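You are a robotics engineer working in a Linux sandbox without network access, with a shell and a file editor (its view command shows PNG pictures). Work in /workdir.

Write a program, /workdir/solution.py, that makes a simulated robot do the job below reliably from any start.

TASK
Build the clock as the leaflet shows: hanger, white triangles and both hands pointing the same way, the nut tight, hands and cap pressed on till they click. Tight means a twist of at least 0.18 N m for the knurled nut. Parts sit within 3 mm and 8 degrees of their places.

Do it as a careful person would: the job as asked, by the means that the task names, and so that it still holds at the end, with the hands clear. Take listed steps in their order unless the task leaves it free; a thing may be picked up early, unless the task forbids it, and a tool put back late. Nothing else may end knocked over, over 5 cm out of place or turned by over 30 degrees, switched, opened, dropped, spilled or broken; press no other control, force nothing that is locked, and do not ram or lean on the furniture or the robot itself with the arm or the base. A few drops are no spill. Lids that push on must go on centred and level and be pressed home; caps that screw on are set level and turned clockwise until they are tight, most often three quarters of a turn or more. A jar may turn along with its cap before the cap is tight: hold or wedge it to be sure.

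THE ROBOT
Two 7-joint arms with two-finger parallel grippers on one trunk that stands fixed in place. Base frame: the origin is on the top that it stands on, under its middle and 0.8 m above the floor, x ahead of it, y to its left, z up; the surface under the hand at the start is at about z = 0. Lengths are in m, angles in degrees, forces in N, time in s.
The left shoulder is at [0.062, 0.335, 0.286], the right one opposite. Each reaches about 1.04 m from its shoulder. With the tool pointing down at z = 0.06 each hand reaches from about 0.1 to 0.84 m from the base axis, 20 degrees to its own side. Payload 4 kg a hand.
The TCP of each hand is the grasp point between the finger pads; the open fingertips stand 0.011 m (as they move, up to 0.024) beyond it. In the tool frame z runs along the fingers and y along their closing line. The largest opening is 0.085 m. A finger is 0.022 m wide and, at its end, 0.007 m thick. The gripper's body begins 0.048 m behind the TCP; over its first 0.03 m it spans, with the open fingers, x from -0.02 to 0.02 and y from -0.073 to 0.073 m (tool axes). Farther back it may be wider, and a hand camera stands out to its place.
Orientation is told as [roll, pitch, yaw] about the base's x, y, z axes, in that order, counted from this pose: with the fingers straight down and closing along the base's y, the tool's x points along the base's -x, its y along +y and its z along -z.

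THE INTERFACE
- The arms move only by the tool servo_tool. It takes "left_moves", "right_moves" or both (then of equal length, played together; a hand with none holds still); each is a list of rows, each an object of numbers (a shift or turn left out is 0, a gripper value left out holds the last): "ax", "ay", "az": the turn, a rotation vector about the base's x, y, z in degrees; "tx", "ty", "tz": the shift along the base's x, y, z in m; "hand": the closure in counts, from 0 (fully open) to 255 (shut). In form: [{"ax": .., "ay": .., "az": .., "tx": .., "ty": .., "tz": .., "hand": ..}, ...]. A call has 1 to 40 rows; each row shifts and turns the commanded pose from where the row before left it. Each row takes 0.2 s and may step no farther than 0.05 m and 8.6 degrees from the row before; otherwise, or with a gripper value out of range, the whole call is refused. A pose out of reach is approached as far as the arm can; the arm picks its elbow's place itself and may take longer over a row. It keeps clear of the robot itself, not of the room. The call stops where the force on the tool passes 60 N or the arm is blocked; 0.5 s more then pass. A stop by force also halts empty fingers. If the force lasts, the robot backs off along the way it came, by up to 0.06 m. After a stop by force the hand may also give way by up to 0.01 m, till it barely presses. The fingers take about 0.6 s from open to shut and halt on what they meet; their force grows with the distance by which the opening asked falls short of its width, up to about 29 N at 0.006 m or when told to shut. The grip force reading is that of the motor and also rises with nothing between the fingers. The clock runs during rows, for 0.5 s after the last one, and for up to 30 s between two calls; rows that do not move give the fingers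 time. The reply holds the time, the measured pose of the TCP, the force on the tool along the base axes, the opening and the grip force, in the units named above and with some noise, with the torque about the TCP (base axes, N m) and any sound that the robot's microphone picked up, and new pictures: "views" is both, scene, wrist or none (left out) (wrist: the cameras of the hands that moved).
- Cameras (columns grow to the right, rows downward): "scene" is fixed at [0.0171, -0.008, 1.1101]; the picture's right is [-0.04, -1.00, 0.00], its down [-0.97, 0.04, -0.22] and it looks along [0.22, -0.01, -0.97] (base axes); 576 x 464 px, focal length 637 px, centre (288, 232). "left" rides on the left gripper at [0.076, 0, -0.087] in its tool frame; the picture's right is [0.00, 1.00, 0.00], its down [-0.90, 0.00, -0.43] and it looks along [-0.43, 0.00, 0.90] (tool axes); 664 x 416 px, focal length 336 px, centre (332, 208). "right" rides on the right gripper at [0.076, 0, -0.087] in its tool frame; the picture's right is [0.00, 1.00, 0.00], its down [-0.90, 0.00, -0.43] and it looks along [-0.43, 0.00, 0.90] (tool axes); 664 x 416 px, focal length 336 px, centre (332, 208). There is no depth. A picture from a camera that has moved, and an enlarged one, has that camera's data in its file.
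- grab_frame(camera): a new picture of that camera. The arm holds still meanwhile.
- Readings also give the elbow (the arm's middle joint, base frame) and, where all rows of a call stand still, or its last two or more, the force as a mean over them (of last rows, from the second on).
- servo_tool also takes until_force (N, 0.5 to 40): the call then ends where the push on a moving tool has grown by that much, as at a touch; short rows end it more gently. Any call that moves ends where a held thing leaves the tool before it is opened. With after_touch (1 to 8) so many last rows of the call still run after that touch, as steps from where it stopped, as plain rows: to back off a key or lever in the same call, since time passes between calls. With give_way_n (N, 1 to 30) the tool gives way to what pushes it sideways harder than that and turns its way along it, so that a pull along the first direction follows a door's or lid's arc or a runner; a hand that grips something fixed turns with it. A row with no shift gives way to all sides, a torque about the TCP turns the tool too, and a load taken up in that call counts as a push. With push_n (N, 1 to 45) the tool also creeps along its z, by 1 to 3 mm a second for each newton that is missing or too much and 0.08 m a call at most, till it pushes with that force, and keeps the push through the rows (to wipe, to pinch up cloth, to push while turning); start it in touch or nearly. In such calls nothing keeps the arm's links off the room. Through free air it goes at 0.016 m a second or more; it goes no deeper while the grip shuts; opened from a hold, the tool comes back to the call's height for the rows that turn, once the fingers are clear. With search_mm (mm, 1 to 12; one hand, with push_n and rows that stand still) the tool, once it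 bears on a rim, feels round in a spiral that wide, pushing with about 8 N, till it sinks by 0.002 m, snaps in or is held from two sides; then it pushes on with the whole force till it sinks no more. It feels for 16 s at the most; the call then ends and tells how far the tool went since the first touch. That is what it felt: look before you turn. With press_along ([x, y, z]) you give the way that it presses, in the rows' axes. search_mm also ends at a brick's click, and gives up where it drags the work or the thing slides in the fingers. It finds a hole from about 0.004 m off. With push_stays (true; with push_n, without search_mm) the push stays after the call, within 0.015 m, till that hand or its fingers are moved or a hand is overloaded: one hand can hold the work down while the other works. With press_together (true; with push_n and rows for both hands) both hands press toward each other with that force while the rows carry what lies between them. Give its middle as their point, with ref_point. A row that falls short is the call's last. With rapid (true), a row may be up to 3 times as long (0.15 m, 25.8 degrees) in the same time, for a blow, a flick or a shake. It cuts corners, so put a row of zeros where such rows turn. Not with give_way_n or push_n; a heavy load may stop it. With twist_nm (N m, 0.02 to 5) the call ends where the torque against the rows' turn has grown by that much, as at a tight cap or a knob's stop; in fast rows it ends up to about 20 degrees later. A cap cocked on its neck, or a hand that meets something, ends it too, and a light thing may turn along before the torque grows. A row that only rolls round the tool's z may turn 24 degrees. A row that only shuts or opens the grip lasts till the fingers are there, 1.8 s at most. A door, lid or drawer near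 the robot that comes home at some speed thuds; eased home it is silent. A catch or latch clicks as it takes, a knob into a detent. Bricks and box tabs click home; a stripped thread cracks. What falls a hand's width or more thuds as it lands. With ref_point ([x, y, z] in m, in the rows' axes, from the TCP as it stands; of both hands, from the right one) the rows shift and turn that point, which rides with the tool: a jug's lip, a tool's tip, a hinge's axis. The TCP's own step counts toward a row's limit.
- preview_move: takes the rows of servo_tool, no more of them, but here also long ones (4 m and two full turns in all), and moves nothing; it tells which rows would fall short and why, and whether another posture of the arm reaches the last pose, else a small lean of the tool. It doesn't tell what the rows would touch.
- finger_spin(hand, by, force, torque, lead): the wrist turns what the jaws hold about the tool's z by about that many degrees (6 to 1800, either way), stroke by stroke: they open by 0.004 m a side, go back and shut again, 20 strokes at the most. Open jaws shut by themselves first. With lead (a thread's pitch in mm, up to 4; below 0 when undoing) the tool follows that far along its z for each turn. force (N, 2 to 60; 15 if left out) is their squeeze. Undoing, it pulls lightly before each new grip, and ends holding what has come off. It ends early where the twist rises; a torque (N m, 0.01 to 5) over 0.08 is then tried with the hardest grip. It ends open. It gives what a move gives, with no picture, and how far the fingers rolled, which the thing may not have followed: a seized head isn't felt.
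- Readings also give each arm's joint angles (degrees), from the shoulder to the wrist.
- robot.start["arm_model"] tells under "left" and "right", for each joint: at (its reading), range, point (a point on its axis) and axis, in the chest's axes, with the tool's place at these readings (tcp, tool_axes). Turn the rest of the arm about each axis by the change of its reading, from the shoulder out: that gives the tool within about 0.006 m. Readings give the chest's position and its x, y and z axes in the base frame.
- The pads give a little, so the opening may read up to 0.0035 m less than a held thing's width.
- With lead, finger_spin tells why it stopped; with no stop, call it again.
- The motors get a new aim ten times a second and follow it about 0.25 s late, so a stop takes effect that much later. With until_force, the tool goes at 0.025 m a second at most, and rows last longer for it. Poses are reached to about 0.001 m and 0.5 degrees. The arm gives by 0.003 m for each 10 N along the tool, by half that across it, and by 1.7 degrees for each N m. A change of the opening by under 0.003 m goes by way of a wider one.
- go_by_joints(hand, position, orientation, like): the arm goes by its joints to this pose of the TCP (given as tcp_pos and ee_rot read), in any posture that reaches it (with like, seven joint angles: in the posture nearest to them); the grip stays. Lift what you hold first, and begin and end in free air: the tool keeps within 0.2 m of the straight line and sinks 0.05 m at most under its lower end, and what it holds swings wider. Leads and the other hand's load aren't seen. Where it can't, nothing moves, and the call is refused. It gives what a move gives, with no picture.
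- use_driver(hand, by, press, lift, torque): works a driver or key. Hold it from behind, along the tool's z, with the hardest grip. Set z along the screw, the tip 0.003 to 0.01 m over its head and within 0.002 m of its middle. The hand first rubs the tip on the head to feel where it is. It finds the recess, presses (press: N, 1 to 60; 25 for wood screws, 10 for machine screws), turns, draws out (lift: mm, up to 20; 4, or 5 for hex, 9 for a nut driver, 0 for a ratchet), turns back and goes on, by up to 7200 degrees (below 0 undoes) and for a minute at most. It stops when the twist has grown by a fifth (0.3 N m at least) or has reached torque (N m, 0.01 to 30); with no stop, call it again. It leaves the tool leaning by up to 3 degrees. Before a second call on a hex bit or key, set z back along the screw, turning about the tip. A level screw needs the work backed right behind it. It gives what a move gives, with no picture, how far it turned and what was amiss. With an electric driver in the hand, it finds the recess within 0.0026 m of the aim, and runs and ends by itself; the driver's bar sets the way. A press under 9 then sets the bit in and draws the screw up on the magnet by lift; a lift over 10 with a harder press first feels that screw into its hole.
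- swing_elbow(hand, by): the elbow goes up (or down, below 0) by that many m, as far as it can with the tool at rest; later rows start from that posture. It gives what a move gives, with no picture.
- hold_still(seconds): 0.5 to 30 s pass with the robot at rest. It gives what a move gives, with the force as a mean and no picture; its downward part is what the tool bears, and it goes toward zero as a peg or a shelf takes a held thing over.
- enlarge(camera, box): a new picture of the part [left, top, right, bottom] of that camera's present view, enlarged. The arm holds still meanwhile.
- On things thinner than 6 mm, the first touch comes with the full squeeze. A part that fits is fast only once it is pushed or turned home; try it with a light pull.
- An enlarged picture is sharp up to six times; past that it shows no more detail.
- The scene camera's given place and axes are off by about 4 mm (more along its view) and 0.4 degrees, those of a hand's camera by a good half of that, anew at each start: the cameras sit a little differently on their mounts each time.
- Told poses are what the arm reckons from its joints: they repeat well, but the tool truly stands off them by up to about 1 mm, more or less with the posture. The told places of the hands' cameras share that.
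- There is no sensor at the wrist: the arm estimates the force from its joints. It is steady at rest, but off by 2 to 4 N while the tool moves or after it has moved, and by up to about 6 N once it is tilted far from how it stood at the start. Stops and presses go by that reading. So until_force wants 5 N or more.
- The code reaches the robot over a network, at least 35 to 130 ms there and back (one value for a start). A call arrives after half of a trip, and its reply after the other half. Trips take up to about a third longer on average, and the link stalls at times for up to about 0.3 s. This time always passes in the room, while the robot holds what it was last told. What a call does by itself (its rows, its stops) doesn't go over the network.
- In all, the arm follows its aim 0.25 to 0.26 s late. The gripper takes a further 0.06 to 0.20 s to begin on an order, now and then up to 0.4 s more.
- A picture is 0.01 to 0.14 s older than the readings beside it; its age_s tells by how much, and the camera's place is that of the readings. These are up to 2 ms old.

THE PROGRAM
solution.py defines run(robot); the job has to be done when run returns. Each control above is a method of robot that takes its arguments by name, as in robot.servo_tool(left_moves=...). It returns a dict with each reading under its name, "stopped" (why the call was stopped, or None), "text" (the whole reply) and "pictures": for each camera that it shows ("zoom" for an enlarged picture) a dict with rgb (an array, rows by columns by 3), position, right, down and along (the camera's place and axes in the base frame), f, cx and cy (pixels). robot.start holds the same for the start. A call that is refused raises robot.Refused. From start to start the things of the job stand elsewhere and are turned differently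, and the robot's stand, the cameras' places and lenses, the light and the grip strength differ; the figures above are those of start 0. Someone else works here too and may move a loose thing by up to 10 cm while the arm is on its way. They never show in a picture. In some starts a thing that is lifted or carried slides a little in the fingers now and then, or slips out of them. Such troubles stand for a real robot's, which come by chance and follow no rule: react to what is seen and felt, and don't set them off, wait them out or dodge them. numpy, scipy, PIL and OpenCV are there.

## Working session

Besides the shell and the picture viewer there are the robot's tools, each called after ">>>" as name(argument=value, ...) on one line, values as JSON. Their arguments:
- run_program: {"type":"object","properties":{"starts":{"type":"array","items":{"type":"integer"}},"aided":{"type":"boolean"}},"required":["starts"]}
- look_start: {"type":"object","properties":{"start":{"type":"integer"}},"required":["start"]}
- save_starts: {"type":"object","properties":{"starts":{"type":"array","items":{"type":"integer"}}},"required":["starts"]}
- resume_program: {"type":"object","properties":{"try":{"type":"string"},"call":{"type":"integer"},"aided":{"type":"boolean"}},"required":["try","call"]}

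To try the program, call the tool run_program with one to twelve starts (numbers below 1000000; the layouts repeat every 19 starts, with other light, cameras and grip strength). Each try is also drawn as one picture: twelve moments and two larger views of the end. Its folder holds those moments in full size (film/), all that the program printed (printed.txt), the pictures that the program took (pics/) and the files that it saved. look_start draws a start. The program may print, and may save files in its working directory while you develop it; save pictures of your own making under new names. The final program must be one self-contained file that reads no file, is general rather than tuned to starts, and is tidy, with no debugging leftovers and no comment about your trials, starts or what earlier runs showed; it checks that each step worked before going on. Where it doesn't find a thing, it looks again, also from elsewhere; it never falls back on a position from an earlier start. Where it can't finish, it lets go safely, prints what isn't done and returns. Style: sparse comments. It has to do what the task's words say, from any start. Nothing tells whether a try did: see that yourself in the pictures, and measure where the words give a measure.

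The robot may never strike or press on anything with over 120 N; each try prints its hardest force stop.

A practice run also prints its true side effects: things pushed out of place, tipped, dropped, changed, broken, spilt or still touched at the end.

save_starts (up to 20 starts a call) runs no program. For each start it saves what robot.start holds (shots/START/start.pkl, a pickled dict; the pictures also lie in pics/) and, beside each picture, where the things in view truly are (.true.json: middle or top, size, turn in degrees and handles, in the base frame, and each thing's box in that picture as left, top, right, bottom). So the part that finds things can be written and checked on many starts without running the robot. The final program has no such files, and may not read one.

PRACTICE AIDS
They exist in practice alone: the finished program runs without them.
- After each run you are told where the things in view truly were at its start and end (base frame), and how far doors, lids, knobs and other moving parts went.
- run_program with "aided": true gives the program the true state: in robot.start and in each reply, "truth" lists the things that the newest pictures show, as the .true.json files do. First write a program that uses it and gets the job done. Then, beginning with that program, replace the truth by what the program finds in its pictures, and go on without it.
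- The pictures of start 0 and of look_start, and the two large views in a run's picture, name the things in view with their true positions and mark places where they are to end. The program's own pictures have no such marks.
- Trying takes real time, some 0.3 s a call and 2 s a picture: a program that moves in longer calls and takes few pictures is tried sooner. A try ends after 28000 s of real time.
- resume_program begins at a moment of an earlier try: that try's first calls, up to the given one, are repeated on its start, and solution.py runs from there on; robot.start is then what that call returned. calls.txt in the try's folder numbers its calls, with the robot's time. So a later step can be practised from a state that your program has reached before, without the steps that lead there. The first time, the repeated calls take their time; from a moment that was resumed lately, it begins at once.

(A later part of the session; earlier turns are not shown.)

```bash
cd /workdir && cat src/d_bench.py
```

```text
# ---------------------------------------------------------------- what stands on the bench

@dataclass
class Solid:
    """A box, or if round an upright oval cylinder."""
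    pose: Pose
    half: np.ndarray
    round: bool = False

    def distance(self, points):
        local = np.abs(self.pose.local(points))
        over = local - self.half
        if self.round:
            k, slope = (np.hypot(*(local[:, :2] / self.half[:2] ** n).T) + 1e-9 for n in (1, 2))
            over = np.c_[k * (k - 1) / slope, over[:, 2]]
        return np.linalg.norm(np.maximum(over, 0), axis=1) + np.minimum(over.max(1), 0)

    def screens(self, eye, points):
        """For each point, whether the solid stands between it and an eye."""
        start = self.pose.local(eye) / self.half
        ways = self.pose.local(points) / self.half - start + 1e-12
        one, other = (-1 - start) / ways, (1 - start) / ways
        near, far = np.minimum(one, other).max(1).clip(min=0), np.maximum(one, other).min(1).clip(max=1)
        closest = np.clip(-ways[:, :2] @ start[:2] / np.sum(ways[:, :2] ** 2, 1), near, far)
        inside = np.hypot(*(start[:2] + closest[:, None] * ways[:, :2]).T) < 1
        return (near < far) & (inside | (not self.round))


def block(frame, x, y, half_x, half_y, bottom, top, round=False):
    return Solid(frame @ Pose(vec(x, y, (bottom + top) / 2)), vec(half_x, half_y, (top - bottom) / 2), round)


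def distance(solids, points):
    return np.min([s.distance(points) for s in solids] + [np.ones(len(points))], 0)


def screened(solids, eye, points):
    return np.any([s.screens(eye, points) for s in solids], 0)


BASE = Pose(np.zeros(3))
TABLE = block(BASE, 0, 0, 2, 2, -1, 0)
MAST = [block(BASE, 0, 0, .053, .053, 0, .09, True), block(BASE, -.01, 0, .087, .036, .075, .11),
        block(BASE, .012, 0, .035, .035, 0, 1.2, True)]
BODY = MAST + [block(BASE, .06, y, .066, .066, 0, .6, True) for y in (-.33, .33)]


@dataclass(eq=False)
class Part:
    kind: Kind
    pose: Pose
    support: float = 1.0
    placed: bool = False
    views: list = field(default_factory=list)

    middle = property(lambda self: self.pose(self.kind.middle))
    points = property(lambda self: self.pose(self.kind.points))
    top = property(lambda self: self.points[self.points[:, 2] > self.middle[2] - .001])
    trust = property(lambda self: self.support + self.placed + (.1 if self.views[1:] else -.15 * self.pose.leans))

    def solids(self):
        kind, spare = self.kind, .001 if self.placed else .003
        r = kind.width / 2 + spare
        solids = [block(self.pose, 0, 0, r, r, 0, kind.height, True)]
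        if kind.length:
            half_width = .012 if kind is HANGER else .006
            solids.append(block(self.pose, kind.length / 2, 0, kind.length / 2, half_width, 0, .002))
        return solids


class Clutter:
    """Cups, pots and tools beside the board: space is free where some picture shows bare table behind it."""
    CORNER, CELL, SIZE = vec(.14, -.6, .004), .006, (76, 200, 16)

    def __init__(self):
        self.seen, self.free = np.zeros((2, *self.SIZE), bool)
        self.room = np.ones(self.SIZE, np.float32)

    def carve(self, view, board):
        cells = self.CORNER + self.CELL * np.moveaxis(np.indices(self.SIZE), 0, -1).reshape(-1, 3)
        bare = cv2.morphologyEx(view.colours['table'].astype(np.uint8), cv2.MORPH_OPEN, np.ones((3, 3), np.uint8))
        bare = cv2.morphologyEx(bare, cv2.MORPH_CLOSE, cv2.getStructuringElement(cv2.MORPH_ELLIPSE, (19, 19)))
        pixels = view.project(cells)
        x, y, _ = board.pose.local(cells).T
        shown = view.shows(pixels) & (board.distance(cells * (1, 1, 0)) > .004) & ((x < 0) | (np.abs(y) > .24))
        u, v = pixels[shown].astype(int).T
        self.seen.flat[shown] = True
        self.free.flat[np.flatnonzero(shown)[bare[v, u] > 0]] = True
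        solid = np.logical_and.accumulate(self.seen & ~self.free, 2)
        self.room = (ndimage.distance_transform_edt(~solid) * self.CELL).astype(np.float32)

    def distance(self, points):
        cells = (points - self.CORNER) / self.CELL
        inside = np.clip(cells, 0, np.array(self.SIZE) - 1)
        return self.room[tuple(np.round(inside).astype(int).T)] + self.CELL * np.linalg.norm(cells - inside, axis=1)


class Bench:
    """The kit's board and all that is known to lie about; frame is the foot of the movement's shaft."""

    def __init__(self, frame):
        self.frame = frame
        self.face = frame @ Pose(vec(.065, .2, FACE_BOTTOM))
        self.clutter = Clutter()
        self.parts = [Part(kind, frame @ Pose(vec(x, y, BLOCK_TOP), turn(Z, 90)))
                      for kind, x, y in ((HANGER, .118, -.058), (RUBBER, -.118, .08), (STEEL, -.118, .015))]

    board = property(lambda self: block(self.frame, 0, .05, .155, .26, -.01, BOARD_TOP))
    leaflet = property(lambda self: block(self.frame @ Pose(vec(.16, .06, 0), turn(Y, 23)), .08, 0, .08, .22, 0, .295))

    def seat(self, z):
        return self.frame @ Pose(z * Z)

    def floors(self):
        """Surfaces whose height is known well, so that fingertips may come close."""
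        return [TABLE, self.board] + [block(self.frame, *b, 0, BLOCK_TOP) for b in (
            (.118, -.035, .007, .03), (-.118, .08, .012, .014), (-.118, .015, .007, .013))]

    def fixtures(self, face=None):
        f, face = self.frame, face or self.face
        return [block(f, 0, 0, .041, .063, 0, MOVEMENT_TOP), block(f, 0, 0, .004, .004, 0, .103, True),
                *(block(f, .0235, y, .0045, .0015, 0, .057) for y in (-.014, .014)),
                *(block(f, 0, y, .041, .006, 0, FACE_BOTTOM) for y in (-.057, .057)),
                *(block(f, x, -.175, .008, .008, 0, .019, True) for x in (-.06, -.01, .04, .09)),
                block(f, .065, .2, .028, .048, 0, FACE_BOTTOM), block(face, 0, 0, .072, .105, 0, .006, True)]

    def walls(self, face=None):
        """All that stands firm, with the parts that are in their places."""
        stacked = [s for part in self.parts if part.placed for s in part.solids()]
        return [*self.fixtures(face), *stacked, self.leaflet, *BODY]

    def things(self, but=None, face=None):
        loose = [part for part in self.parts if part is not but and not part.placed]
        return self.walls(face) + [s for part in loose for s in part.solids()]

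    def sees(self, eye, part):
        """The share of a part's upper side that nothing firm hides from an eye."""
        return 1 - screened(self.walls(), eye, part.top + .003 * unit(eye - part.middle)).mean()

    def lay(self, eye, kind, pose):
        """The nearest pose on the line of sight at which the part bears on something, or None."""
        points, ray = pose(kind.points), unit(pose(kind.middle) - eye)
        low = points[points[:, 2].argmin()]
        feet = low[None] if pose.leans else pose(kind.middle + np.outer((0, kind.length / 2), X))
        feet[:, 2] = low[2]
        firm = [(s.pose.p[2] + s.half[2], s) for s in self.floors() + self.walls() if s.pose.tilt < 1]
        for z, solid in sorted(firm, key=lambda level: abs(level[0] - low[2])):
            shift = ray * (z - low[2]) / ray[2]
            higher = [s for top, s in firm if top > z + .001 and s.half[0] > .005]
            if solid.distance(feet + shift).min() < .003 and distance(higher, points + shift).min() > -.003:
                return Pose(pose.p + shift, pose.R)

    def on_shaft(self, p):
        return norm((p - self.frame.p)[:2]) < .008

    def loose(self, kind):
        return [part for part in self.parts if part.kind is kind and not part.placed]

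    def could_lie_at(self, p):
        x, y, _ = self.frame.local(p)
        return -.04 < p[0] and abs(p[1]) < .52 and x < (.175 if abs(y - .06) < .21 else .24)

    def could_rest(self, part):
        """Whether a part seen at this pose would lie on something, and not inside it."""
        points = part.points
        if part.kind.thin:
            points = points[points[:, 2] > points[:, 2].mean() - .001]
        room = distance(self.floors() + self.things(part), points).min()
        return distance(self.floors() + self.fixtures() + MAST, part.middle[None])[0] > -.0045 and room < .006

    def free_spots(self, size):
        """Level places with room round them, clear of the face both before and after it is fitted."""
        spots = self.frame(np.array([(x, y, BOARD_TOP) for x in np.arange(-.12, .121, .02)
                                     for y in np.arange(-.18, .281, .02)]))
        solids = self.things() + self.floors()[2:] + [block(pose, 0, 0, .085, .118, -.1, .1, True)
                                                      for pose in (self.seat(0), self.face)]
        room = distance(solids, spots + .005 * Z)
        return [(spot, r) for spot, r in zip(spots, room) if r > size]


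# ---------------------------------------------------------------- choosing a grip

@dataclass
class Grasp:
    arm: Arm
    pose: Pose
    width: float
    opening: float
    direct: bool
    strikes: int
    cost: float

    def back(self, by):
        return self.pose.p - by * self.pose.R[:, 2]

    @property
    def hover(self):
        return self.back(float(np.clip((.115 - self.pose.p[2]) / -self.pose.R[2, 2], .09, .18)))


def effort(arm, p, R):
    """The cost of bringing an arm to a pose, and the joint angles there."""
    options = [(strain + np.abs(q - arm.q)[:6].max() / 200 + abs(q[6] - arm.q[6]) / 500, q)
               for strain, q in arm.postures(p, R)]
    return min(options, key=lambda o: o[0], default=(math.inf, None))


def crowding(bench, solids, pose, opening, spared):
    """The cost of having the hand at a pose: infinite if it would touch a known thing, high if near the clutter."""
    points, room = gripper(opening)
    points, spare = pose(points), 1
    for solid in solids:
        spare = min(spare, (solid.distance(points) - room).min())
        if spare < -.002:
            return math.inf
    if (distance(bench.floors(), points) - room).min() < 0:
        return math.inf
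    away = np.linalg.norm(points - spared, axis=1) > .022
    clutter = (bench.clutter.distance(points) - room)[away].min()
    tightness = np.interp(spare, (-.002, -.0002, 0, .002, .01), (16, 9, 2.2, .8, 0))
    return tightness + 6 * np.clip(1 - clutter / .012, 0, 1.5)


def ways_to_take(part, moves):
    """Grips as cost, directness, the spot between the pads, the tool's axes and the part's width between them.
    A direct grip runs along the part's axis, fit for assembly; any other is for moving it.
    moves: how often it has been moved already."""
    kind, pose, hub = part.kind, part.pose, part.kind in (HOUR, MINUTE)
    centres = [pose(vec(x, 0, np.mean(kind.grip))) for x in ((.004, .023, .042) if kind is HANGER else (0,))]
    for spin in np.arange(0, 360, 180 if kind is HANGER else 11.25).tolist():
        risks = hub * ((spin % 45 != 22.5) + (not 90 < spin < 270))  # off the hub's flats, blade behind the fingers
        leans = range(-165, 181, 15) if spin % 22.5 == 0 or pose.tilt > 10 else ()
        for lean, roll in [(a, b) for a in (0, 9, -9) for b in (0, 5, -5)] + [(a, 0) for a in leans if a]:
            R = pose.R @ tool(spin, lean) @ turn(X, roll)
            slant, askew, direct = angle(-R[:, 2], Z), abs(R[2, 1]), abs(lean) < 10 and risks < 2
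            cost = slant / 60 + 3 * askew + abs(roll) / 8 + abs(math.sin(math.radians(spin))) * bool(kind.length)
            detour = 4 + 2 * moves + max(abs(lean) - 60, 0) / 20 + abs(lean) / 100
            if slant <= 71 and askew < (.8 if abs(lean) < 10 else .3):
                if direct:
                    yield cost + 1.3 * risks + abs(lean) / (4 if kind is STUD else 12), True, centres[0], R, kind.width
                for centre in centres[direct:]:
                    yield cost + detour, False, centre, R, kind.width
    lying = pose.yaw if kind.length else heading(pose.axis)
    for centre, yaw, lean in product(centres, range(0, 360, 15), range(0, 71, 10)):
        R = tool(lying + yaw, lean)
        x, y, _ = ((part.points - centre) @ R).T
        low, high = y[np.abs(x) < .012].min(), y[np.abs(x) < .012].max()
        if (width := high - low) < kind.width + .006:
            yield 12 + 2 * moves + lean / 40 + 200 * width, False, centre + (low + high) / 2 * R[:, 1], R, width


def plan_grasp(bench, arms, part, goal=None, shunned=(), face=None, present=None, moves=0):
    """The best way to take a part. present: a grasp that a hand already stands ready for."""
    kind = part.kind
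    solids = sorted((s.distance(part.middle[None])[0], i, s) for i, s in enumerate(bench.things(part, face)))
    solids = [s for far, _, s in solids if far < (.36 if s.pose.p[2] > .04 else .14)]
    failures = {arm: [g.pose for g in shunned if g.arm is arm and norm(g.pose.p - part.middle) < .07] for arm in arms}
    best = None
    for cost, direct, centre, R, width in sorted(ways_to_take(part, moves), key=lambda way: way[0]):
        cost += .6 * (present is not None and norm(turn_between(present.pose.R, R)) > 4)
        if best and cost > best.cost:
            continue
        strikes = {arm: sum(norm(turn_between(R, bad.R)) < 25 and norm(bad.local(centre)[:2]) < .016
                            for bad in failures[arm]) for arm in arms}
        able = [arm for arm in arms if strikes[arm] < 2 and arm.postures(centre - .02 * R[:, 2], R)]
        if direct and goal and kind.length:
            able = [arm for arm in able if arm.postures(goal.p + .03 * Z, goal.R @ part.pose.R.T @ R)]
        grip = able and fit_fingers(bench, solids, kind, centre, R, width, direct)
        if not grip:
            continue
        extra, pose, opening = grip
        for arm in able:
            grasp = Grasp(arm, pose, width, opening, direct, strikes[arm], cost + extra + len(failures[arm]) / 2)
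            hidden = [1 - bench.sees(p + R @ arm.bracket.p, part) for p in (grasp.hover, grasp.back(.035))]
            grasp.cost += effort(arm, grasp.hover, R)[0] + .4 * arm.parked + max(-.8 * arm.side * centre[1], 0)
            grasp.cost += 1.5 * sum(hidden)
            if grasp.cost < (best.cost if best else math.inf):
                best = grasp
    return best


def fit_fingers(bench, solids, kind, centre, R, width, direct):
    """Where on the pads the part should lie so that the hand clears everything: cost, the tool's pose, opening."""
    way_out = distance(solids, np.linspace(centre, centre - .07 * R[:, 2], 8))
    if not bench.on_shaft(centre) and way_out.min() < min(kind.width / 2, .007, way_out[0] - .001):
        return None
    deepest = np.mean(kind.grip) - kind.tips if direct or kind.thin else .005
    shallowest = deepest - min(.0039, kind.grip[1] - kind.tips - .0011) if direct or kind.thin else .0015
    floors, best = bench.floors(), None
    for extra, spare in ((0, .013), (.7, .007)):
        opening = round(width + spare, 3)
        corners = np.array([(x, side * (gap / 2 + y), tip_length(gap)) for x in np.linspace(-.011, .011, 9)
                            for side in (1, -1) for y in (0, .007) for gap in (width, opening)])
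        for x in (0, .003, -.003, .006, -.006) + (.0085, -.0085) * (not direct):
            if best and best[0] < extra + abs(x) * 130:
                continue
            poses = [(h, Pose(centre - R @ vec(x, 0, tip_length(width) - h), R))
                     for h in np.linspace(deepest, shallowest, 5)]
            poses = [(h, pose) for h, pose in poses if distance(floors, pose(corners)).min() > .0007]
            for h, pose in poses[::2] if direct else poses[:1]:
                crowded = crowding(bench, solids, pose, opening, centre)
                cost = extra + abs(x) * 130 + (deepest - h) * (900 if kind is STEEL else 250) + crowded
                if cost < (best[0] if best else math.inf):
                    best = cost, pose, opening
                if crowded < 3:
                    break
    return best


def plan_push(bench, arms, part):
    """How shut fingers can push a part to where it is easier to take: the arm, the tool's first pose and the push."""
    solids = [s for s in bench.things(part) if s.distance(part.middle[None])[0] < (.36 if s.pose.p[2] > .04 else .14)]
    edges, raised = solids + bench.floors()[1:], part.points + .002 * Z
    tightest = min(distance(edges, raised).min(), 0) - .001
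    without = copy.copy(bench)
    without.parts = [other for other in bench.parts if other is not part]
    options = []
    for yaw, length in product(range(0, 360, 30), (.045, .025)):
        push = length * turn(Z, yaw) @ bench.frame.R[:, 0]
        clear = all(distance(edges, raised + share * push).min() > tightest for share in (.25, .5, .75, 1.1))
        if clear and (stance := stand_behind(bench, solids, arms, part, push)):
            cost, arm, pose = stance
            grasp = plan_grasp(without, arms, Part(part.kind, Pose(part.pose.p + push, part.pose.R)))
            room = distance(solids, (part.middle + push + .03 * Z)[None])[0]
            options.append((cost + (grasp.cost if grasp else 50) - 50 * min(room, .05), arm, pose, push))
    return min(options, key=lambda o: o[0])[1:] if options else None


def stand_behind(bench, solids, arms, part, push):
    """The best way to hold the shut fingers for a push, as cost, arm and the tool's first pose."""
    way, fingers, heights = unit(push), np.concatenate(finger_links(0)), part.points[:, 2]
    side, best = np.cross(Z, way), (math.inf,)
    for lean, roll, yaw in product((0, 10, 20, 30, 45, 60, 70), (0, 15, -15, 30, -30, 40, -40), range(0, 360, 30)):
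        R = tool(bench.frame.yaw + yaw, lean) @ turn(X, roll)
        points = fingers @ R.T
        z = heights.min() + .0018 - points[:, 2].min()
        beside, pushing = (points[points[:, 2] + z < top] for top in (heights.max() + .003, part.middle[2] + .003))
        behind = z * Z + way * ((part.points @ way).min() - (beside @ way).max() - .004)
        for offset in vec(0, .25, -.25, .4, -.4) * np.ptp(pushing @ side):
            p = behind + side * ((part.middle - pushing.mean(0)) @ side + offset)
            cost = lean / 30 + abs(roll) / 15 + abs(offset) * 200
            if cost > best[0] or any(s.distance(points + at).min() < 0 for s in solids for at in (p, p + push)):
                continue
            cost += max(crowding(bench, solids, Pose(p + share * push, R), 0, part.middle) for share in (0, .5, 1))
            for arm in arms if cost < best[0] else ():
                strain = max(effort(arm, at, R)[0] for at in (p - .1 * R[:, 2], p + push))
                best = min(best, (cost + strain, arm, Pose(p, R)), key=lambda b: b[0])
    return best if best[1:] else None


def plan_set_down(bench, arm, kind, held, tried):
    """The tool's pose for letting go of a part on a free spot, as near to upright as the hand can turn it."""
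    opening = round(arm.gap + .008, 3)
    points = gripper(opening)[0]
    stable = (0, 47, 90) if kind is STUD else (0, 90)
    ways = []
    for lean in np.arange(-44, 68, .5):
        R = tool(0, lean)
        tilt = angle(R @ held.axis, Z)
        foot, hand = (held(kind.points) @ R[2]).min(), ((points @ R[2]) - gripper(opening)[1]).min()
        drop = max(0, foot - hand)
        touchy = 6 if kind is STUD and tilt < 20 else 1
        cost = tilt / 45 + touchy * (min(abs(tilt - s) for s in stable) / 10 + drop / .004)
        ways.append((cost, lean, tilt, min(foot, hand)))
    _, lean, tilt, low = min(ways)
    options = []
    for spot, room in bench.free_spots(.02):
        for yaw in range(0, 360, 30):
            R = tool(yaw, lean)
            p = at_height(spot - R @ held(kind.middle), spot[2] - low)
            cost = norm(p - arm.p) * 3 + 40 * max(0, .05 - room) + angle(R[:, 0], arm.R[:, 0]) / 200
            options.append((cost + sum(norm(p - q) < .04 for q in tried), p, R))
    solids, best = bench.things(), (math.inf, None)
    for cost, p, R in sorted(options, key=lambda o: o[0]):
        if cost > best[0]:
            break
        part = Pose(p, R)(held(kind.points))
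        on_board = bench.board.distance(part * (1, 1, 0) + (BOARD_TOP - .008) * Z).max() < -.005
        if on_board and distance(solids + bench.floors()[2:], part).min() > .008 and arm.postures(p, R):
            cost += effort(arm, p + .1 * Z, R)[0] + crowding(bench, solids, Pose(p + .001 * Z, R), opening, p)
            if kind is STUD and 20 < tilt < 110:  # it will be taken again from the side of its head
                slanted = tool(heading(R @ held.axis), 47)
                again = Pose(part.mean(0) - .03 * slanted[:, 2] + .003 * Z, slanted)
                strain = effort(arm, again(-.1 * Z), slanted)[0] + crowding(bench, solids, again, .027, p)
                cost += min(strain, 8)
            best = min(best, (cost, Pose(p, R)), key=lambda b: b[0])
    return best[1]
```

```bash
cd /workdir && cat src/e_hands.py
```

```text
# ---------------------------------------------------------------- moving about, looking and handling

class Slipped(Failed):
    """The part is no longer between the fingers."""


SURE = .68


def along_sight(view, hand, pose, middle, before, may_slide):
    """One camera hardly tells how far off a held part is. It is taken to lie as deep in the fingers as before,
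    unless the picture shows it shifted the way it would slide, or at a quite different size."""
    seen = pose(middle)
    ray = unit(seen - view.camera.p)
    down = unit(hand.R @ (-hand.R[2] * (1, 0, 1)))
    across = down - ray * (down @ ray)
    shift = (seen - before) @ unit(across)
    if may_slide and shift > .0008 and norm(across) > .3:
        before = before + down * shift / norm(across)
    change = (before - seen) @ hand.axis
    return Pose(pose.p + ray * change / (ray @ hand.axis), pose.R) if abs(change) < .005 else pose


class Hands:
    def __init__(self, robot):
        self.link = Link(robot)
        self.arms = [Arm(self.link, name) for name in ('left', 'right')]
        self.bench = None
        self.shunned, self.mirages = [], []

    def other(self, arm):
        return self.arms[arm is self.arms[0]]

    # moving

    def is_clear(self, arm, pose, solids):
        points = pose(np.r_[gripper(round(arm.gap, 2))[0][::3], arm.load])
        if self.bench is None:
            return points[:, 2].min() > .29
        return (points[:, 2].min() > .088 and distance(solids, points).min() > .014
                and self.bench.clutter.distance(points).min() > .02)

    def route(self, arm, goal, q):
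        """The way the joints would take by turning evenly, raised or pushed out where something stands in it."""
        start, solids = Pose(arm.aim, arm.aim_R), self.bench.things() if self.bench else []
        n = max(2, math.ceil(np.abs(q - arm.q).max() / 7), math.ceil(norm(goal.p - start.p) / .025))
        shares = np.linspace(0, 1, n + 1)
        path = [Pose(*arm.forward(arm.q + t * (q - arm.q))[:2]) for t in shares]
        misses = [np.r_[want.p - got.p, turn_between(got.R, want.R)]
                  for want, got in ((start, path[0]), (goal, path[-1]))]
        fixes = [(1 - t) * misses[0] + t * misses[1] for t in shares]
        path = [Pose(pose.p + fix[:3], turn(fix[3:]) @ pose.R) for pose, fix in zip(path, fixes)]
        detours = [way * k * .015 for way in (Z, X) for k in range(17)]
        lifts = np.array([next((d for d in detours if self.is_clear(arm, Pose(pose.p + d, pose.R), solids)), 0 * Z)
                          for pose in path])
        lifts = ndimage.uniform_filter1d(ndimage.maximum_filter1d(lifts, 5, 0), 3, 0)
        return [Pose(pose.p + lift, pose.R) for pose, lift in zip(path, lifts)] + [goal]

    def travel(self, arm, p, R):
        q = effort(arm, p, R)[1]
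        if q is None:
            return False
        path = self.route(arm, Pose(p, R), q)
        if arm.can_follow(path) and arm.follow(path):
            arm.trim()
            return True
        self.check_grip(arm)
        if not arm.line(at_height(arm.aim, max(arm.aim[2], .24))):
            arm.line(vec(.33, arm.aim[1] / 2, max(arm.aim[2], .24)))
        above = at_height(p, max(p[2], .24))
        q = effort(arm, above, R)[1]
        arrived = q is not None and arm.swing(above, R, q) and arm.can_go(p) and arm.line(p)
        self.check_grip(arm)
        return arrived

    def perch(self, arm, p, yaws, lean=0):
        """Brings the hand to a place, turned whichever of the given ways is easiest."""
        turns = sorted((tool(yaw, lean) for yaw in yaws), key=lambda R: effort(arm, p, R)[0])
        return any(self.travel(arm, p, R) for R in turns[:3])

    def park(self, arm):
        if not arm.parked:
            arm.parked = self.perch(arm, vec(.17, .66 * arm.side, .38), arm.side * vec(150, 90, 30))

    def use(self, arm):
        self.park(self.other(arm))
        return arm

    def nearest_arm(self, p):
        return max(self.arms, key=lambda arm: arm.side * p[1] - .08 * arm.parked)

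    def check_grip(self, arm):
        if len(arm.load) and arm.gap < arm.least_gap:
            raise Slipped

    # looking

    def look(self, arm, at=None, span=.06, level=None):
        """A picture without the fingers and, given a height, without the firm things that stand above it."""
        view = arm.look(at, span)
        if arm.ground is None and at is None:
            arm.ground = view.table_tint
        for link in finger_links(round(arm.gap, 3)):
            view.hide(arm.pose(link))
        if level is not None:
            view.hide_behind(self.bench.walls(), level)
        return view

    def settle(self, view, kind, fit):
        """One picture hardly tells how far off a part is, so it is put on whatever it can lie on."""
        pose, eye = fit.pose, view.camera.p
        centre = pose(kind.middle)
        doubt = .03 * norm(centre - eye) + .002
        if pose.tilt < 30 or pose.tilt > 150 and not kind.length:
            R = pose.upright().R if pose.tilt < 90 else turn(X, 180)
            if rest := self.bench.lay(eye, kind, Pose(centre - R @ kind.middle, R)):
                flat = refine([view], kind.shape, rest, (3, 3, .1, 0, 0, 5 * bool(kind.length)))
                near = norm(rest(kind.middle) - centre) < doubt
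                if flat.support > fit.support * (.97 if pose.leans else .85) or near and not pose.leans:
                    return flat
        rest = self.bench.lay(eye, kind, pose)
        if rest and pose.leans and norm(rest.p - pose.p) < 1.5 * doubt:
            return Fit(rest, fit.support, fit.gain)
        return Fit(pose, .85 * fit.support * (centre[2] > -.008), fit.gain)

    def recognise(self, view, kind, middle, radius, known=None):
        """Finds a part in an enlarged picture. Earlier pictures of a known part help where it lies at a slant."""
        fits = identify(view, kind, middle, radius, known and known.pose)[:4]
        if not fits:
            return Fit(Pose(middle))
        best = self.settle(view, kind, fits[0])
        if best.pose.leans and known and known.views:
            earlier = max(known.views, key=lambda v: angle(v.camera.p - middle, view.camera.p - middle))
            both = max((triangulate(view, earlier, kind.shape, fit) for fit in fits), key=lambda fit: fit.gain)
            here = rate([view], kind.shape, kind.plainest(both.pose))
            print(f'   alone {best.pose.p.round(4)} s{best.support:.2f} t{best.pose.tilt:.0f} both {both.pose.p.round(4)} s{both.support:.2f}/{here.support:.2f} t{both.pose.tilt:.0f} base {angle(earlier.camera.p - middle, view.camera.p - middle):.0f}')  #dbg
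            if both.support > .55 and here.support > .88 * fits[0].support:
                wide_base = angle(earlier.camera.p - middle, view.camera.p - middle) > 20
                laid = self.settle(view, kind, here)
                return here if wide_base and norm(laid.pose(kind.middle) - here.pose(kind.middle)) > .003 else laid
        return best

    def scan(self, arm, kinds, level=.012, alone=.5, slack=1):
        """Takes a wide picture, and an enlarged one of each patch in it that might be a part not yet found.
        slack widens what passes for the patch of a part."""
        bench, close_ups = self.bench, []
        view = self.look(arm, level=level + .012)
        view.hide_behind([bench.leaflet], .002)
        bench.parts = [part for part in bench.parts if not self.gone(view, part)]
        for kind in sorted(kinds, key=lambda k: -k.size):
            area, extent = vec(*kind.area), vec(.4 * kind.length, 1.4 * (kind.length + kind.width + kind.height / 2))
            for p in blobs(view, kind.colours, area * (1 / slack, slack), extent * (1 / slack, slack), level, alone):
                known = [s for part in bench.parts if part.trust > SURE and (slack == 1 or part.kind is kind)
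                         for s in part.solids()]
                refuted = sum(k is kind and norm((q - p)[:2]) < .015 for k, q in self.mirages) > (slack > 1)
                if not self.missing(kind) or refuted or not bench.could_lie_at(p) or distance(known, p[None])[0] < .005:
                    continue
                close = next((c for at, c in close_ups if norm(at - p) < .01), None)
                if close is None:
                    close = self.look(arm, p, .085, level + .012)
                    close_ups.append((p, close))
                fit = self.recognise(close, kind, p, .008 * slack + .55 * kind.length)
                print(f'   scan {kind.name} {p.round(3)} s{fit.support:.2f} g{fit.gain:.0f} t{fit.pose.tilt:.0f} z{fit.pose.p[2]:.3f}')  #dbg
                part = Part(kind, fit.pose, fit.support, views=[close])
                if fit.support > .6 and close.share(part.top) > .65 and bench.could_rest(part):
                    self.note(part)
        return view

    def gone(self, view, part):
        """Whether a wide picture shows nothing but bare wood where a part lay."""
        if part.placed or view.share(part.points) < 1 or self.bench.sees(view.camera.p, part) < 1:
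            return False
        inside = view.silhouette(part.kind.shape, part.pose, view.hidden.shape) > 0
        around = cv2.dilate(inside.astype(np.uint8), np.ones((5, 5), np.uint8)) > 0
        bare = view.colours['table'][inside].mean() > .85 and painted(view, part.kind)[around].sum() < .1 * inside.sum()
        if bare: print('   gone', part.kind.name, part.pose.p)  #dbg
        return bare

    def note(self, part):
        """Enters a part in the list, which keeps of each kind only as many as the kit has, the likeliest ones.
        False if it is only one of those in their places, seen again."""
        others = [p for p in self.bench.parts if p is not part]
        fitted = [p for p in others if p.placed and p.kind is part.kind]
        if not part.placed and any(norm(p.middle - part.middle) < .006 for p in fitted):
            return False
        kept = [p for p in others if p.placed or norm(p.middle - part.middle) > (.013 if part.placed else .008)]
        same = sorted((p for p in kept + [part] if p.kind is part.kind), key=lambda p: -p.trust)
        self.bench.parts = [p for p in kept + [part] if p not in same[LOOSE.get(part.kind, 1):]]
        return True

    def missing(self, kind):
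        return sum(part.kind is kind and part.trust > SURE for part in self.bench.parts) < LOOSE.get(kind, 1)

    def stands(self, around):
        """Where to look from, as place, yaw and the height looked at; those near a given place come first."""
        frame, face = self.bench.frame, self.bench.face
        near = at_height(np.clip(around, (.22, -.4, 0), (frame.p[0] + .1, .4, 1)), .27)
        stands = [(near, 0, .012), (near, 180, .012), (at_height(frame.p, .25), 180, .07)]
        stands += [(vec(x, y, .32), yaw, .012) for y in sorted((-.3, -.1, .1, .3), key=lambda y: abs(y - around[1]))
                   for x, yaw in ((.2, 0), (.39, 180))]
        return stands + [(face(vec(x, y, .1)), yaw, .012)
                         for x, y, yaw in ((-.1, 0, 0), (0, -.13, 90), (0, .13, -90), (.07, 0, 180))]

    def scan_from(self, stand, kinds, slack=1):
        p, yaw, level = stand
        arm = self.use(self.nearest_arm(p))
        arm.set_gap(.085)
        if self.perch(arm, p, (yaw, yaw + 25, yaw - 25), 5 * (p[0] < .3)):
            self.scan(arm, kinds, level, .2 * (slack == 1 and level < .05), slack)

    def search(self, kind, around):
        """Looks for a part that is not where it was: close by, all over the bench, and then again less choosily."""
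        for slack in (1, 2.5):
            for stand in self.stands(around):
                self.scan_from(stand, [kind], slack)
                for part in self.bench.loose(kind):
                    if part.trust <= SURE and len(part.views) == 1 and not self.examine(part):
                        self.forget(part)
                if not self.missing(kind):
                    return
            if self.bench.loose(kind):
                return

    def forget(self, part):
        self.mirages.append((part.kind, part.middle))
        self.bench.parts = [other for other in self.bench.parts if other is not part]

    def spot(self, arm, part):
        """A fresh look at a part from close by; False if it isn't there, None if it is hidden from here."""
        kind = part.kind
        if self.bench.sees((arm.pose @ arm.bracket).p, part) < .7:
            return None
        view = self.look(arm, part.pose(kind.bulk), .045 + .8 * kind.length, part.middle[2] + .007)
        if view.share(part.top) < .4:
            print('   hidden')  #dbg
            return None
        fit = self.recognise(view, kind, part.middle, .016, part)
        print(f'   spot {kind.name} {fit.pose.p.round(4)} s{fit.support:.2f} t{fit.pose.tilt:.0f}')  #dbg
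        DEBUG('spot', view, kind.shape, fit)  #dbg
        if fit.support < .5 or view.share(Part(kind, fit.pose).top) < .35:
            return False
        part.pose, part.support, part.views = fit.pose, fit.support, part.views[-3:] + [view]
        return self.note(part)

    def vantages(self, part):
        """Poses of the hands from which a part can be seen, the best first."""
        options, solids = [], self.bench.things()
        for arm, yaw, lean, far in product(self.arms, range(0, 360, 30), (0, 12, -20, -35), (.2, .26, .33)):
            R = tool(yaw, lean)
            eye = part.middle - far * R @ unit(vec(-.25, 0, 1))
            pose = Pose(eye - R @ arm.bracket.p, R)
            shown = self.bench.sees(eye, part)
            if shown > .7 and self.is_clear(arm, pose, solids):
                cost = effort(arm, pose.p, R)[0] + 8 * (1 - shown) + abs(lean) / 30 + 8 * far + .6 * arm.parked
                options.append((cost + max(-2 * arm.side * pose.p[1], 0), arm, pose))
        return [(arm, pose) for cost, arm, pose in sorted(options, key=lambda o: o[0]) if cost < math.inf]

    def examine(self, part):
        """Looks at a part from where nothing is in the way, and from a second side if that leaves any doubt."""
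        print('  examine', part.kind.name, part.pose.p)  #dbg
        tried, sights = [], []
        for arm, pose in self.vantages(part):
            if len(tried) < 4 and all(abs(wrap(pose.yaw - yaw)) > 70 for yaw in tried):
                tried.append(pose.yaw)
                self.use(arm).set_gap(.06)
                if self.travel(arm, pose.p, pose.R) and (seen := self.spot(arm, part)) is not None:
                    sights.append(seen)
                    if len(sights) > 1 or seen and part.support > .8 and not part.pose.leans:
                        break
        return any(sights)

    def in_hand(self, arm, kind, held, lifted=True):
        """Where the part now sits in the tool's axes."""
        self.check_grip(arm)
        view = arm.look(arm.pose(held(kind.bulk)), .04 + .7 * kind.length)
        hand, pivot = arm.pose, Pose(held(kind.middle))
        blade_shows = kind is HANGER or kind.length and held.R[0, 0] > 0
        rolls = range(-30, 31, 3) if blade_shows and kind is not HANGER else (0,)
        swings = (10, 22, 36, 50, 64, 78) if kind.length or kind.thin else (10, 22, 36)
        rolled, swung = ([hand @ Pose(pivot.p, R) @ pivot.inverse() @ held for R in turns] for turns in (
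            [turn(held.axis, b) for b in rolls],
            [turn(Y, side * a) @ turn(held.axis, b) for a in swings for side in (1, -1) for b in rolls[::2]]))
        starts = sweep(view, kind.shape, rolled, .006)[:1] + sweep(view, kind.shape, swung, .008)[:3]
        spin = 8 if blade_shows else 0
        steady = refine([view], kind.shape, starts[0][1], (4, .5, 1, 0, 0, spin), frame=hand.R)
        free = max((refine([view], kind.shape, pose, (4, .5, 5, .5, 10, spin), frame=hand.R) for _, pose in starts),
                   key=lambda fit: fit.gain)
        margin = .15 if kind is STEEL else .04  # tipped the other way, a plain ring looks much the same
        turned = angle(free.pose.axis, steady.pose.axis) > 3 and free.support > steady.support + margin
        askew = kind.length and angle(free.pose.axis, -hand.axis) > 20
        fit = free if turned or askew else steady
        a, b, was = hand.inverse() @ steady.pose, hand.inverse() @ free.pose, held  #dbg
        if fit.support > (.45 if blade_shows or not kind.length else .3):
            pose = fit.pose if askew else along_sight(view, hand, fit.pose, kind.middle, hand(pivot.p), lifted)
            if kind.bore:
                start = sweep(view, kind.bore, [pose], .002, .0002)[0][1]
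                hole = refine([view], kind.bore, start, (1, 1, .1, 0, 0, 0), (.5, .4, .3), hand.R)
                pose = hole.pose if hole.support > .5 else pose
            held = hand.inverse() @ pose
        print(f'   hand {kind.name} was {(was.p*1e3).round(1)} now {(held.p*1e3).round(1)} steady z{a.p[2]*1e3:.1f} s{steady.support:.2f} free z{b.p[2]*1e3:.1f} s{free.support:.2f} turn {angle(a.axis, b.axis):.1f}{"!" * bool(turned)} gap {arm.gap}')  #dbg
        DEBUG('hand', view, kind.shape, Fit(hand @ held, fit.support))  #dbg
        arm.load, arm.holding = held(kind.points), (kind, held)
        return held

    # handling

    def pick(self, part, goal=None, moves=0):
        """Takes a part up. Returns the grasp and the part's pose in the tool, or None if it must be tried anew."""
        grasp = self.approach(part, goal, moves)
        if grasp and self.close_in(part, grasp) and (held := self.grip(part, grasp)):
            return grasp, self.lift(part, grasp, held)

    def approach(self, part, goal, moves):
        """Brings a hand over a part, and settles how to take it by what it sees from there."""
        grasp, examined = None, False
        for _ in range(6):
            before, grasp = grasp, plan_grasp(self.bench, self.arms, part, goal, self.shunned, None, grasp, moves)
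            if grasp:
                print(f'  grasp {part.kind.name} {grasp.arm.name} cost {grasp.cost:.1f} direct {grasp.direct} slant {angle(-grasp.pose.axis, Z):.0f} yaw {grasp.pose.yaw:.0f} open {grasp.opening} p {grasp.pose.p.round(4)}')  #dbg
                if not before or before.arm is not grasp.arm or before.opening != grasp.opening:
                    self.use(grasp.arm).set_gap(grasp.opening)
                if before and before.arm is grasp.arm and norm(turn_between(before.pose.R, grasp.pose.R)) < 25:
                    return grasp
                if not self.travel(grasp.arm, grasp.hover, grasp.pose.R):
                    return self.shun(grasp, 2)
                if self.spot(grasp.arm, part) or examined:
                    continue
            elif examined:
                return self.make_room(part)
            if not self.examine(part):
                self.forget(part)
                return self.search(part.kind, part.middle)
            grasp, examined = None, True

    def close_in(self, part, grasp):
        """Goes most of the way and corrects the grasp by a last look; False if that shows something else."""
        arm, planned = grasp.arm, part.pose
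        if not (arm.line(grasp.hover, grasp.pose.R) and arm.can_go(grasp.pose.p) and arm.line(grasp.back(.035))):
            arm.line(grasp.hover)
            return self.shun(grasp, 2)
        lost = self.spot(arm, part) is False and not grasp.strikes
        R = part.pose.R @ planned.R.T if part.kind.length else align(planned.axis, part.pose.axis)
        if lost or norm(part.pose.p - planned.p) > .005 or norm(turn_between(np.eye(3), R)) > 12:
            arm.line(grasp.hover)
            return self.shun(grasp)
        grasp.pose = Pose(part.pose.p + R @ (grasp.pose.p - planned.p), R @ grasp.pose.R)
        return True

    def grip(self, part, grasp):
        arm, kind = grasp.arm, part.kind
        way = grasp.pose.axis
        arm.trim()
        creep({arm: grasp.pose}, way, [.012])
        x, y, z = grasp.pose.local(part.points).T
        between, tips = np.abs(x) < .012, tip_length(kind.width)
        scraping = kind.thin and grasp.pose(tips * Z)[2] > part.points[between, 2].min() - .0003
        overlap = tips - z[between & (np.abs(y) > grasp.width / 2 - .0015)].min(initial=tips)
        if arm.touch_down(grasp.back(-.005 * scraping) - arm.aim, 6, .0115 if scraping else .009):
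            short = (grasp.pose.p - arm.p) @ way
            spare = .0015 if kind.thin else min(overlap - short - .0025, .0015)
            print(f'   touched {short:.4f} overlap {overlap:.4f} F {arm.force}')  #dbg
            if short > .003 or spare < -.0005:
                arm.line(grasp.hover)
                return self.shun(grasp, 1 + (short > .003))
            if not scraping and spare > 0:
                arm.shift(-way * spare)
        square_on = grasp.width == kind.width
        narrowest = min(kind.width, grasp.width if square_on or kind.thin else kind.height)
        arm.set_gap(max(narrowest - kind.squeeze, 0))
        held = arm.pose.inverse() @ part.pose
        R = align(held.axis, held.axis * (1, 0, 1)) @ held.R if square_on else held.R
        held = Pose(held(kind.middle) * (1, 0, 1) - R @ kind.middle, R)
        arm.load, arm.holding, arm.least_gap = held(kind.points), (kind, held), narrowest - .7 * kind.squeeze
        print(f'   gripped gap {arm.gap} force {arm.reading("grasp_force")} at {(arm.p - grasp.pose.p).round(4)}')  #dbg
        if not arm.least_gap < arm.gap < max(kind.width, grasp.width) + .003:
            self.let_go(arm, grasp.opening, grasp.hover)
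            return self.shun(grasp)
        self.bench.parts.remove(part)
        return self.in_hand(arm, kind, held, lifted=False)

    def lift(self, part, grasp, held):
        arm = grasp.arm
        if self.bench.on_shaft(part.middle):
            arm.shift((SHAFT_TOP + .01 - part.pose.p[2]) * Z, step=.004)
        elif arm.line(grasp.back(.012), step=.006):
            arm.line(grasp.hover, step=.03)
        return self.in_hand(arm, part.kind, held)

    def shun(self, grasp, strikes=1):
        """After two strikes a grasp is not tried again."""
        print('  shun', strikes)  #dbg
        self.shunned += [grasp] * strikes

    def make_room(self, part):
        """No grip is free: moves a loose neighbour away, pushes the part out, or lets shunned grips be tried again."""
        near = [p for p in self.bench.parts if p is not part and not p.placed and p.kind in LOOSE
                and distance(p.solids(), part.middle[None])[0] < .05
                and plan_grasp(self.bench, self.arms, p, shunned=self.shunned)]
        if near:
            self.move_aside(min(near, key=lambda p: distance(p.solids(), part.middle[None])[0]))
        elif not self.push_out(part):
            if not self.shunned:
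                raise Failed(f'the {part.kind.name} lies where no hand can take it')
            self.shunned = []

    def push_out(self, part):
        plan = None if self.bench.on_shaft(part.middle) else plan_push(self.bench, self.arms, part)
        print('  push', part.kind.name, part.pose.p, plan and (plan[0].name, plan[1].p, plan[1].axis, plan[2]))  #dbg
        if not plan:
            return False
        arm, pose, push = plan
        away = -pose.axis * np.clip((.115 - pose.p[2]) / -pose.axis[2], .09, .18)
        self.use(arm).set_gap(0)
        if not (self.travel(arm, pose.p + away, pose.R) and arm.can_go(pose.p)):
            return False
        creep({arm: pose}, pose.axis, (.04, .025, .018))
        if arm.touch_down(pose.p - arm.aim) and norm(pose.p - arm.p) > .004:
            print('   blocked', arm.p - pose.p, arm.force)  #dbg
            arm.line(pose.p + away)
            return False
        arm.trim()
        arm.touch_down(pose.p + push - arm.aim, 5)
        print('   pushed', arm.p - pose.p, arm.force)  #dbg
        part.pose, part.views = Pose(part.pose.p + unit(push) * max(norm(arm.p - pose.p) - .004, 0), part.pose.R), []
        arm.line(pose.p + .5 * (arm.aim - pose.p), step=.01)
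        arm.shift(away, step=.02)
        return True

    def let_go(self, arm, gap, back_to):
        arm.load = arm.load[:0]
        arm.set_gap(gap)
        arm.line(arm.aim + .012 * unit(back_to - arm.aim), step=.006)
        arm.line(back_to)

    def set_down(self, arm, kind, held):
        tried = []
        while len(tried) < 5 and (pose := plan_set_down(self.bench, arm, kind, held, tried)):
            tried.append(pose.p)
            if not (self.travel(arm, pose.p + .1 * Z, pose.R) and arm.can_go(pose.p)):
                continue
            before, held = held, self.in_hand(arm, kind, held)
            if angle(before.axis, held.axis) > 5 and len(tried) < 3:
                continue
            sag = max(0, pose(before(kind.points))[:, 2].min() - pose(held(kind.points))[:, 2].min())
            arm.line(pose.p + (.006 + sag) * Z, step=.03)
            self.check_grip(arm)
            if arm.touch_down(-(.008 + sag) * Z, 5):
                arm.shift(.0013 * Z)
            self.note(Part(kind, arm.pose @ held))
            print(f'  set down {kind.name} {(arm.pose @ held).p.round(4)} tilt {(arm.pose @ held).tilt:.0f} short {(arm.p - pose.p)[2]:.4f}')  #dbg
            self.let_go(arm, arm.gap + .012, arm.aim - .04 * pose.axis + .07 * Z)
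            return
        raise Failed(f'no free place for the {kind.name}')

    def recover(self, kind):
        """After a slip: looks for the part from where it fell."""
        arm = next(arm for arm in self.arms if len(arm.load))
        print(f'the {kind.name} slipped out of the {arm.name} hand')
        arm.load, fell = arm.load[:0], arm.p
        arm.sync()
        arm.line(at_height(arm.p, max(arm.p[2], .15)))
        self.search(kind, fell)

    def move_aside(self, part):
        try:
            if taken := self.pick(part):
                self.set_down(taken[0].arm, part.kind, taken[1])
        except Slipped:
            self.recover(part.kind)

    def fetch(self, kind, goal):
        """Gets a part into a hand, gripped along its axis. One that lies badly is first set down better; a stud is
        stood up, since its peg can't be seen in the hand. One that has fallen on the face goes first."""
        moves = 0
        for _ in range(20):
            if not self.bench.loose(kind):
                self.search(kind, goal.p)
            if not self.bench.loose(kind):
                raise Failed(f'the {kind.name} is nowhere to be seen')
            part = min(self.bench.loose(kind),
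                       key=lambda p: (p.middle[2] < FACE_TOP, p.trust < SURE, norm(p.middle - goal.p)))
            if taken := self.pick(part, goal, moves):
                grasp, held = taken
                if grasp.direct and not (kind is STUD and part.pose.leans and moves < 5):
                    return grasp.arm, held
                self.set_down(grasp.arm, kind, held)
                moves += 1
        raise Failed(f'the {kind.name} could not be picked up')
```

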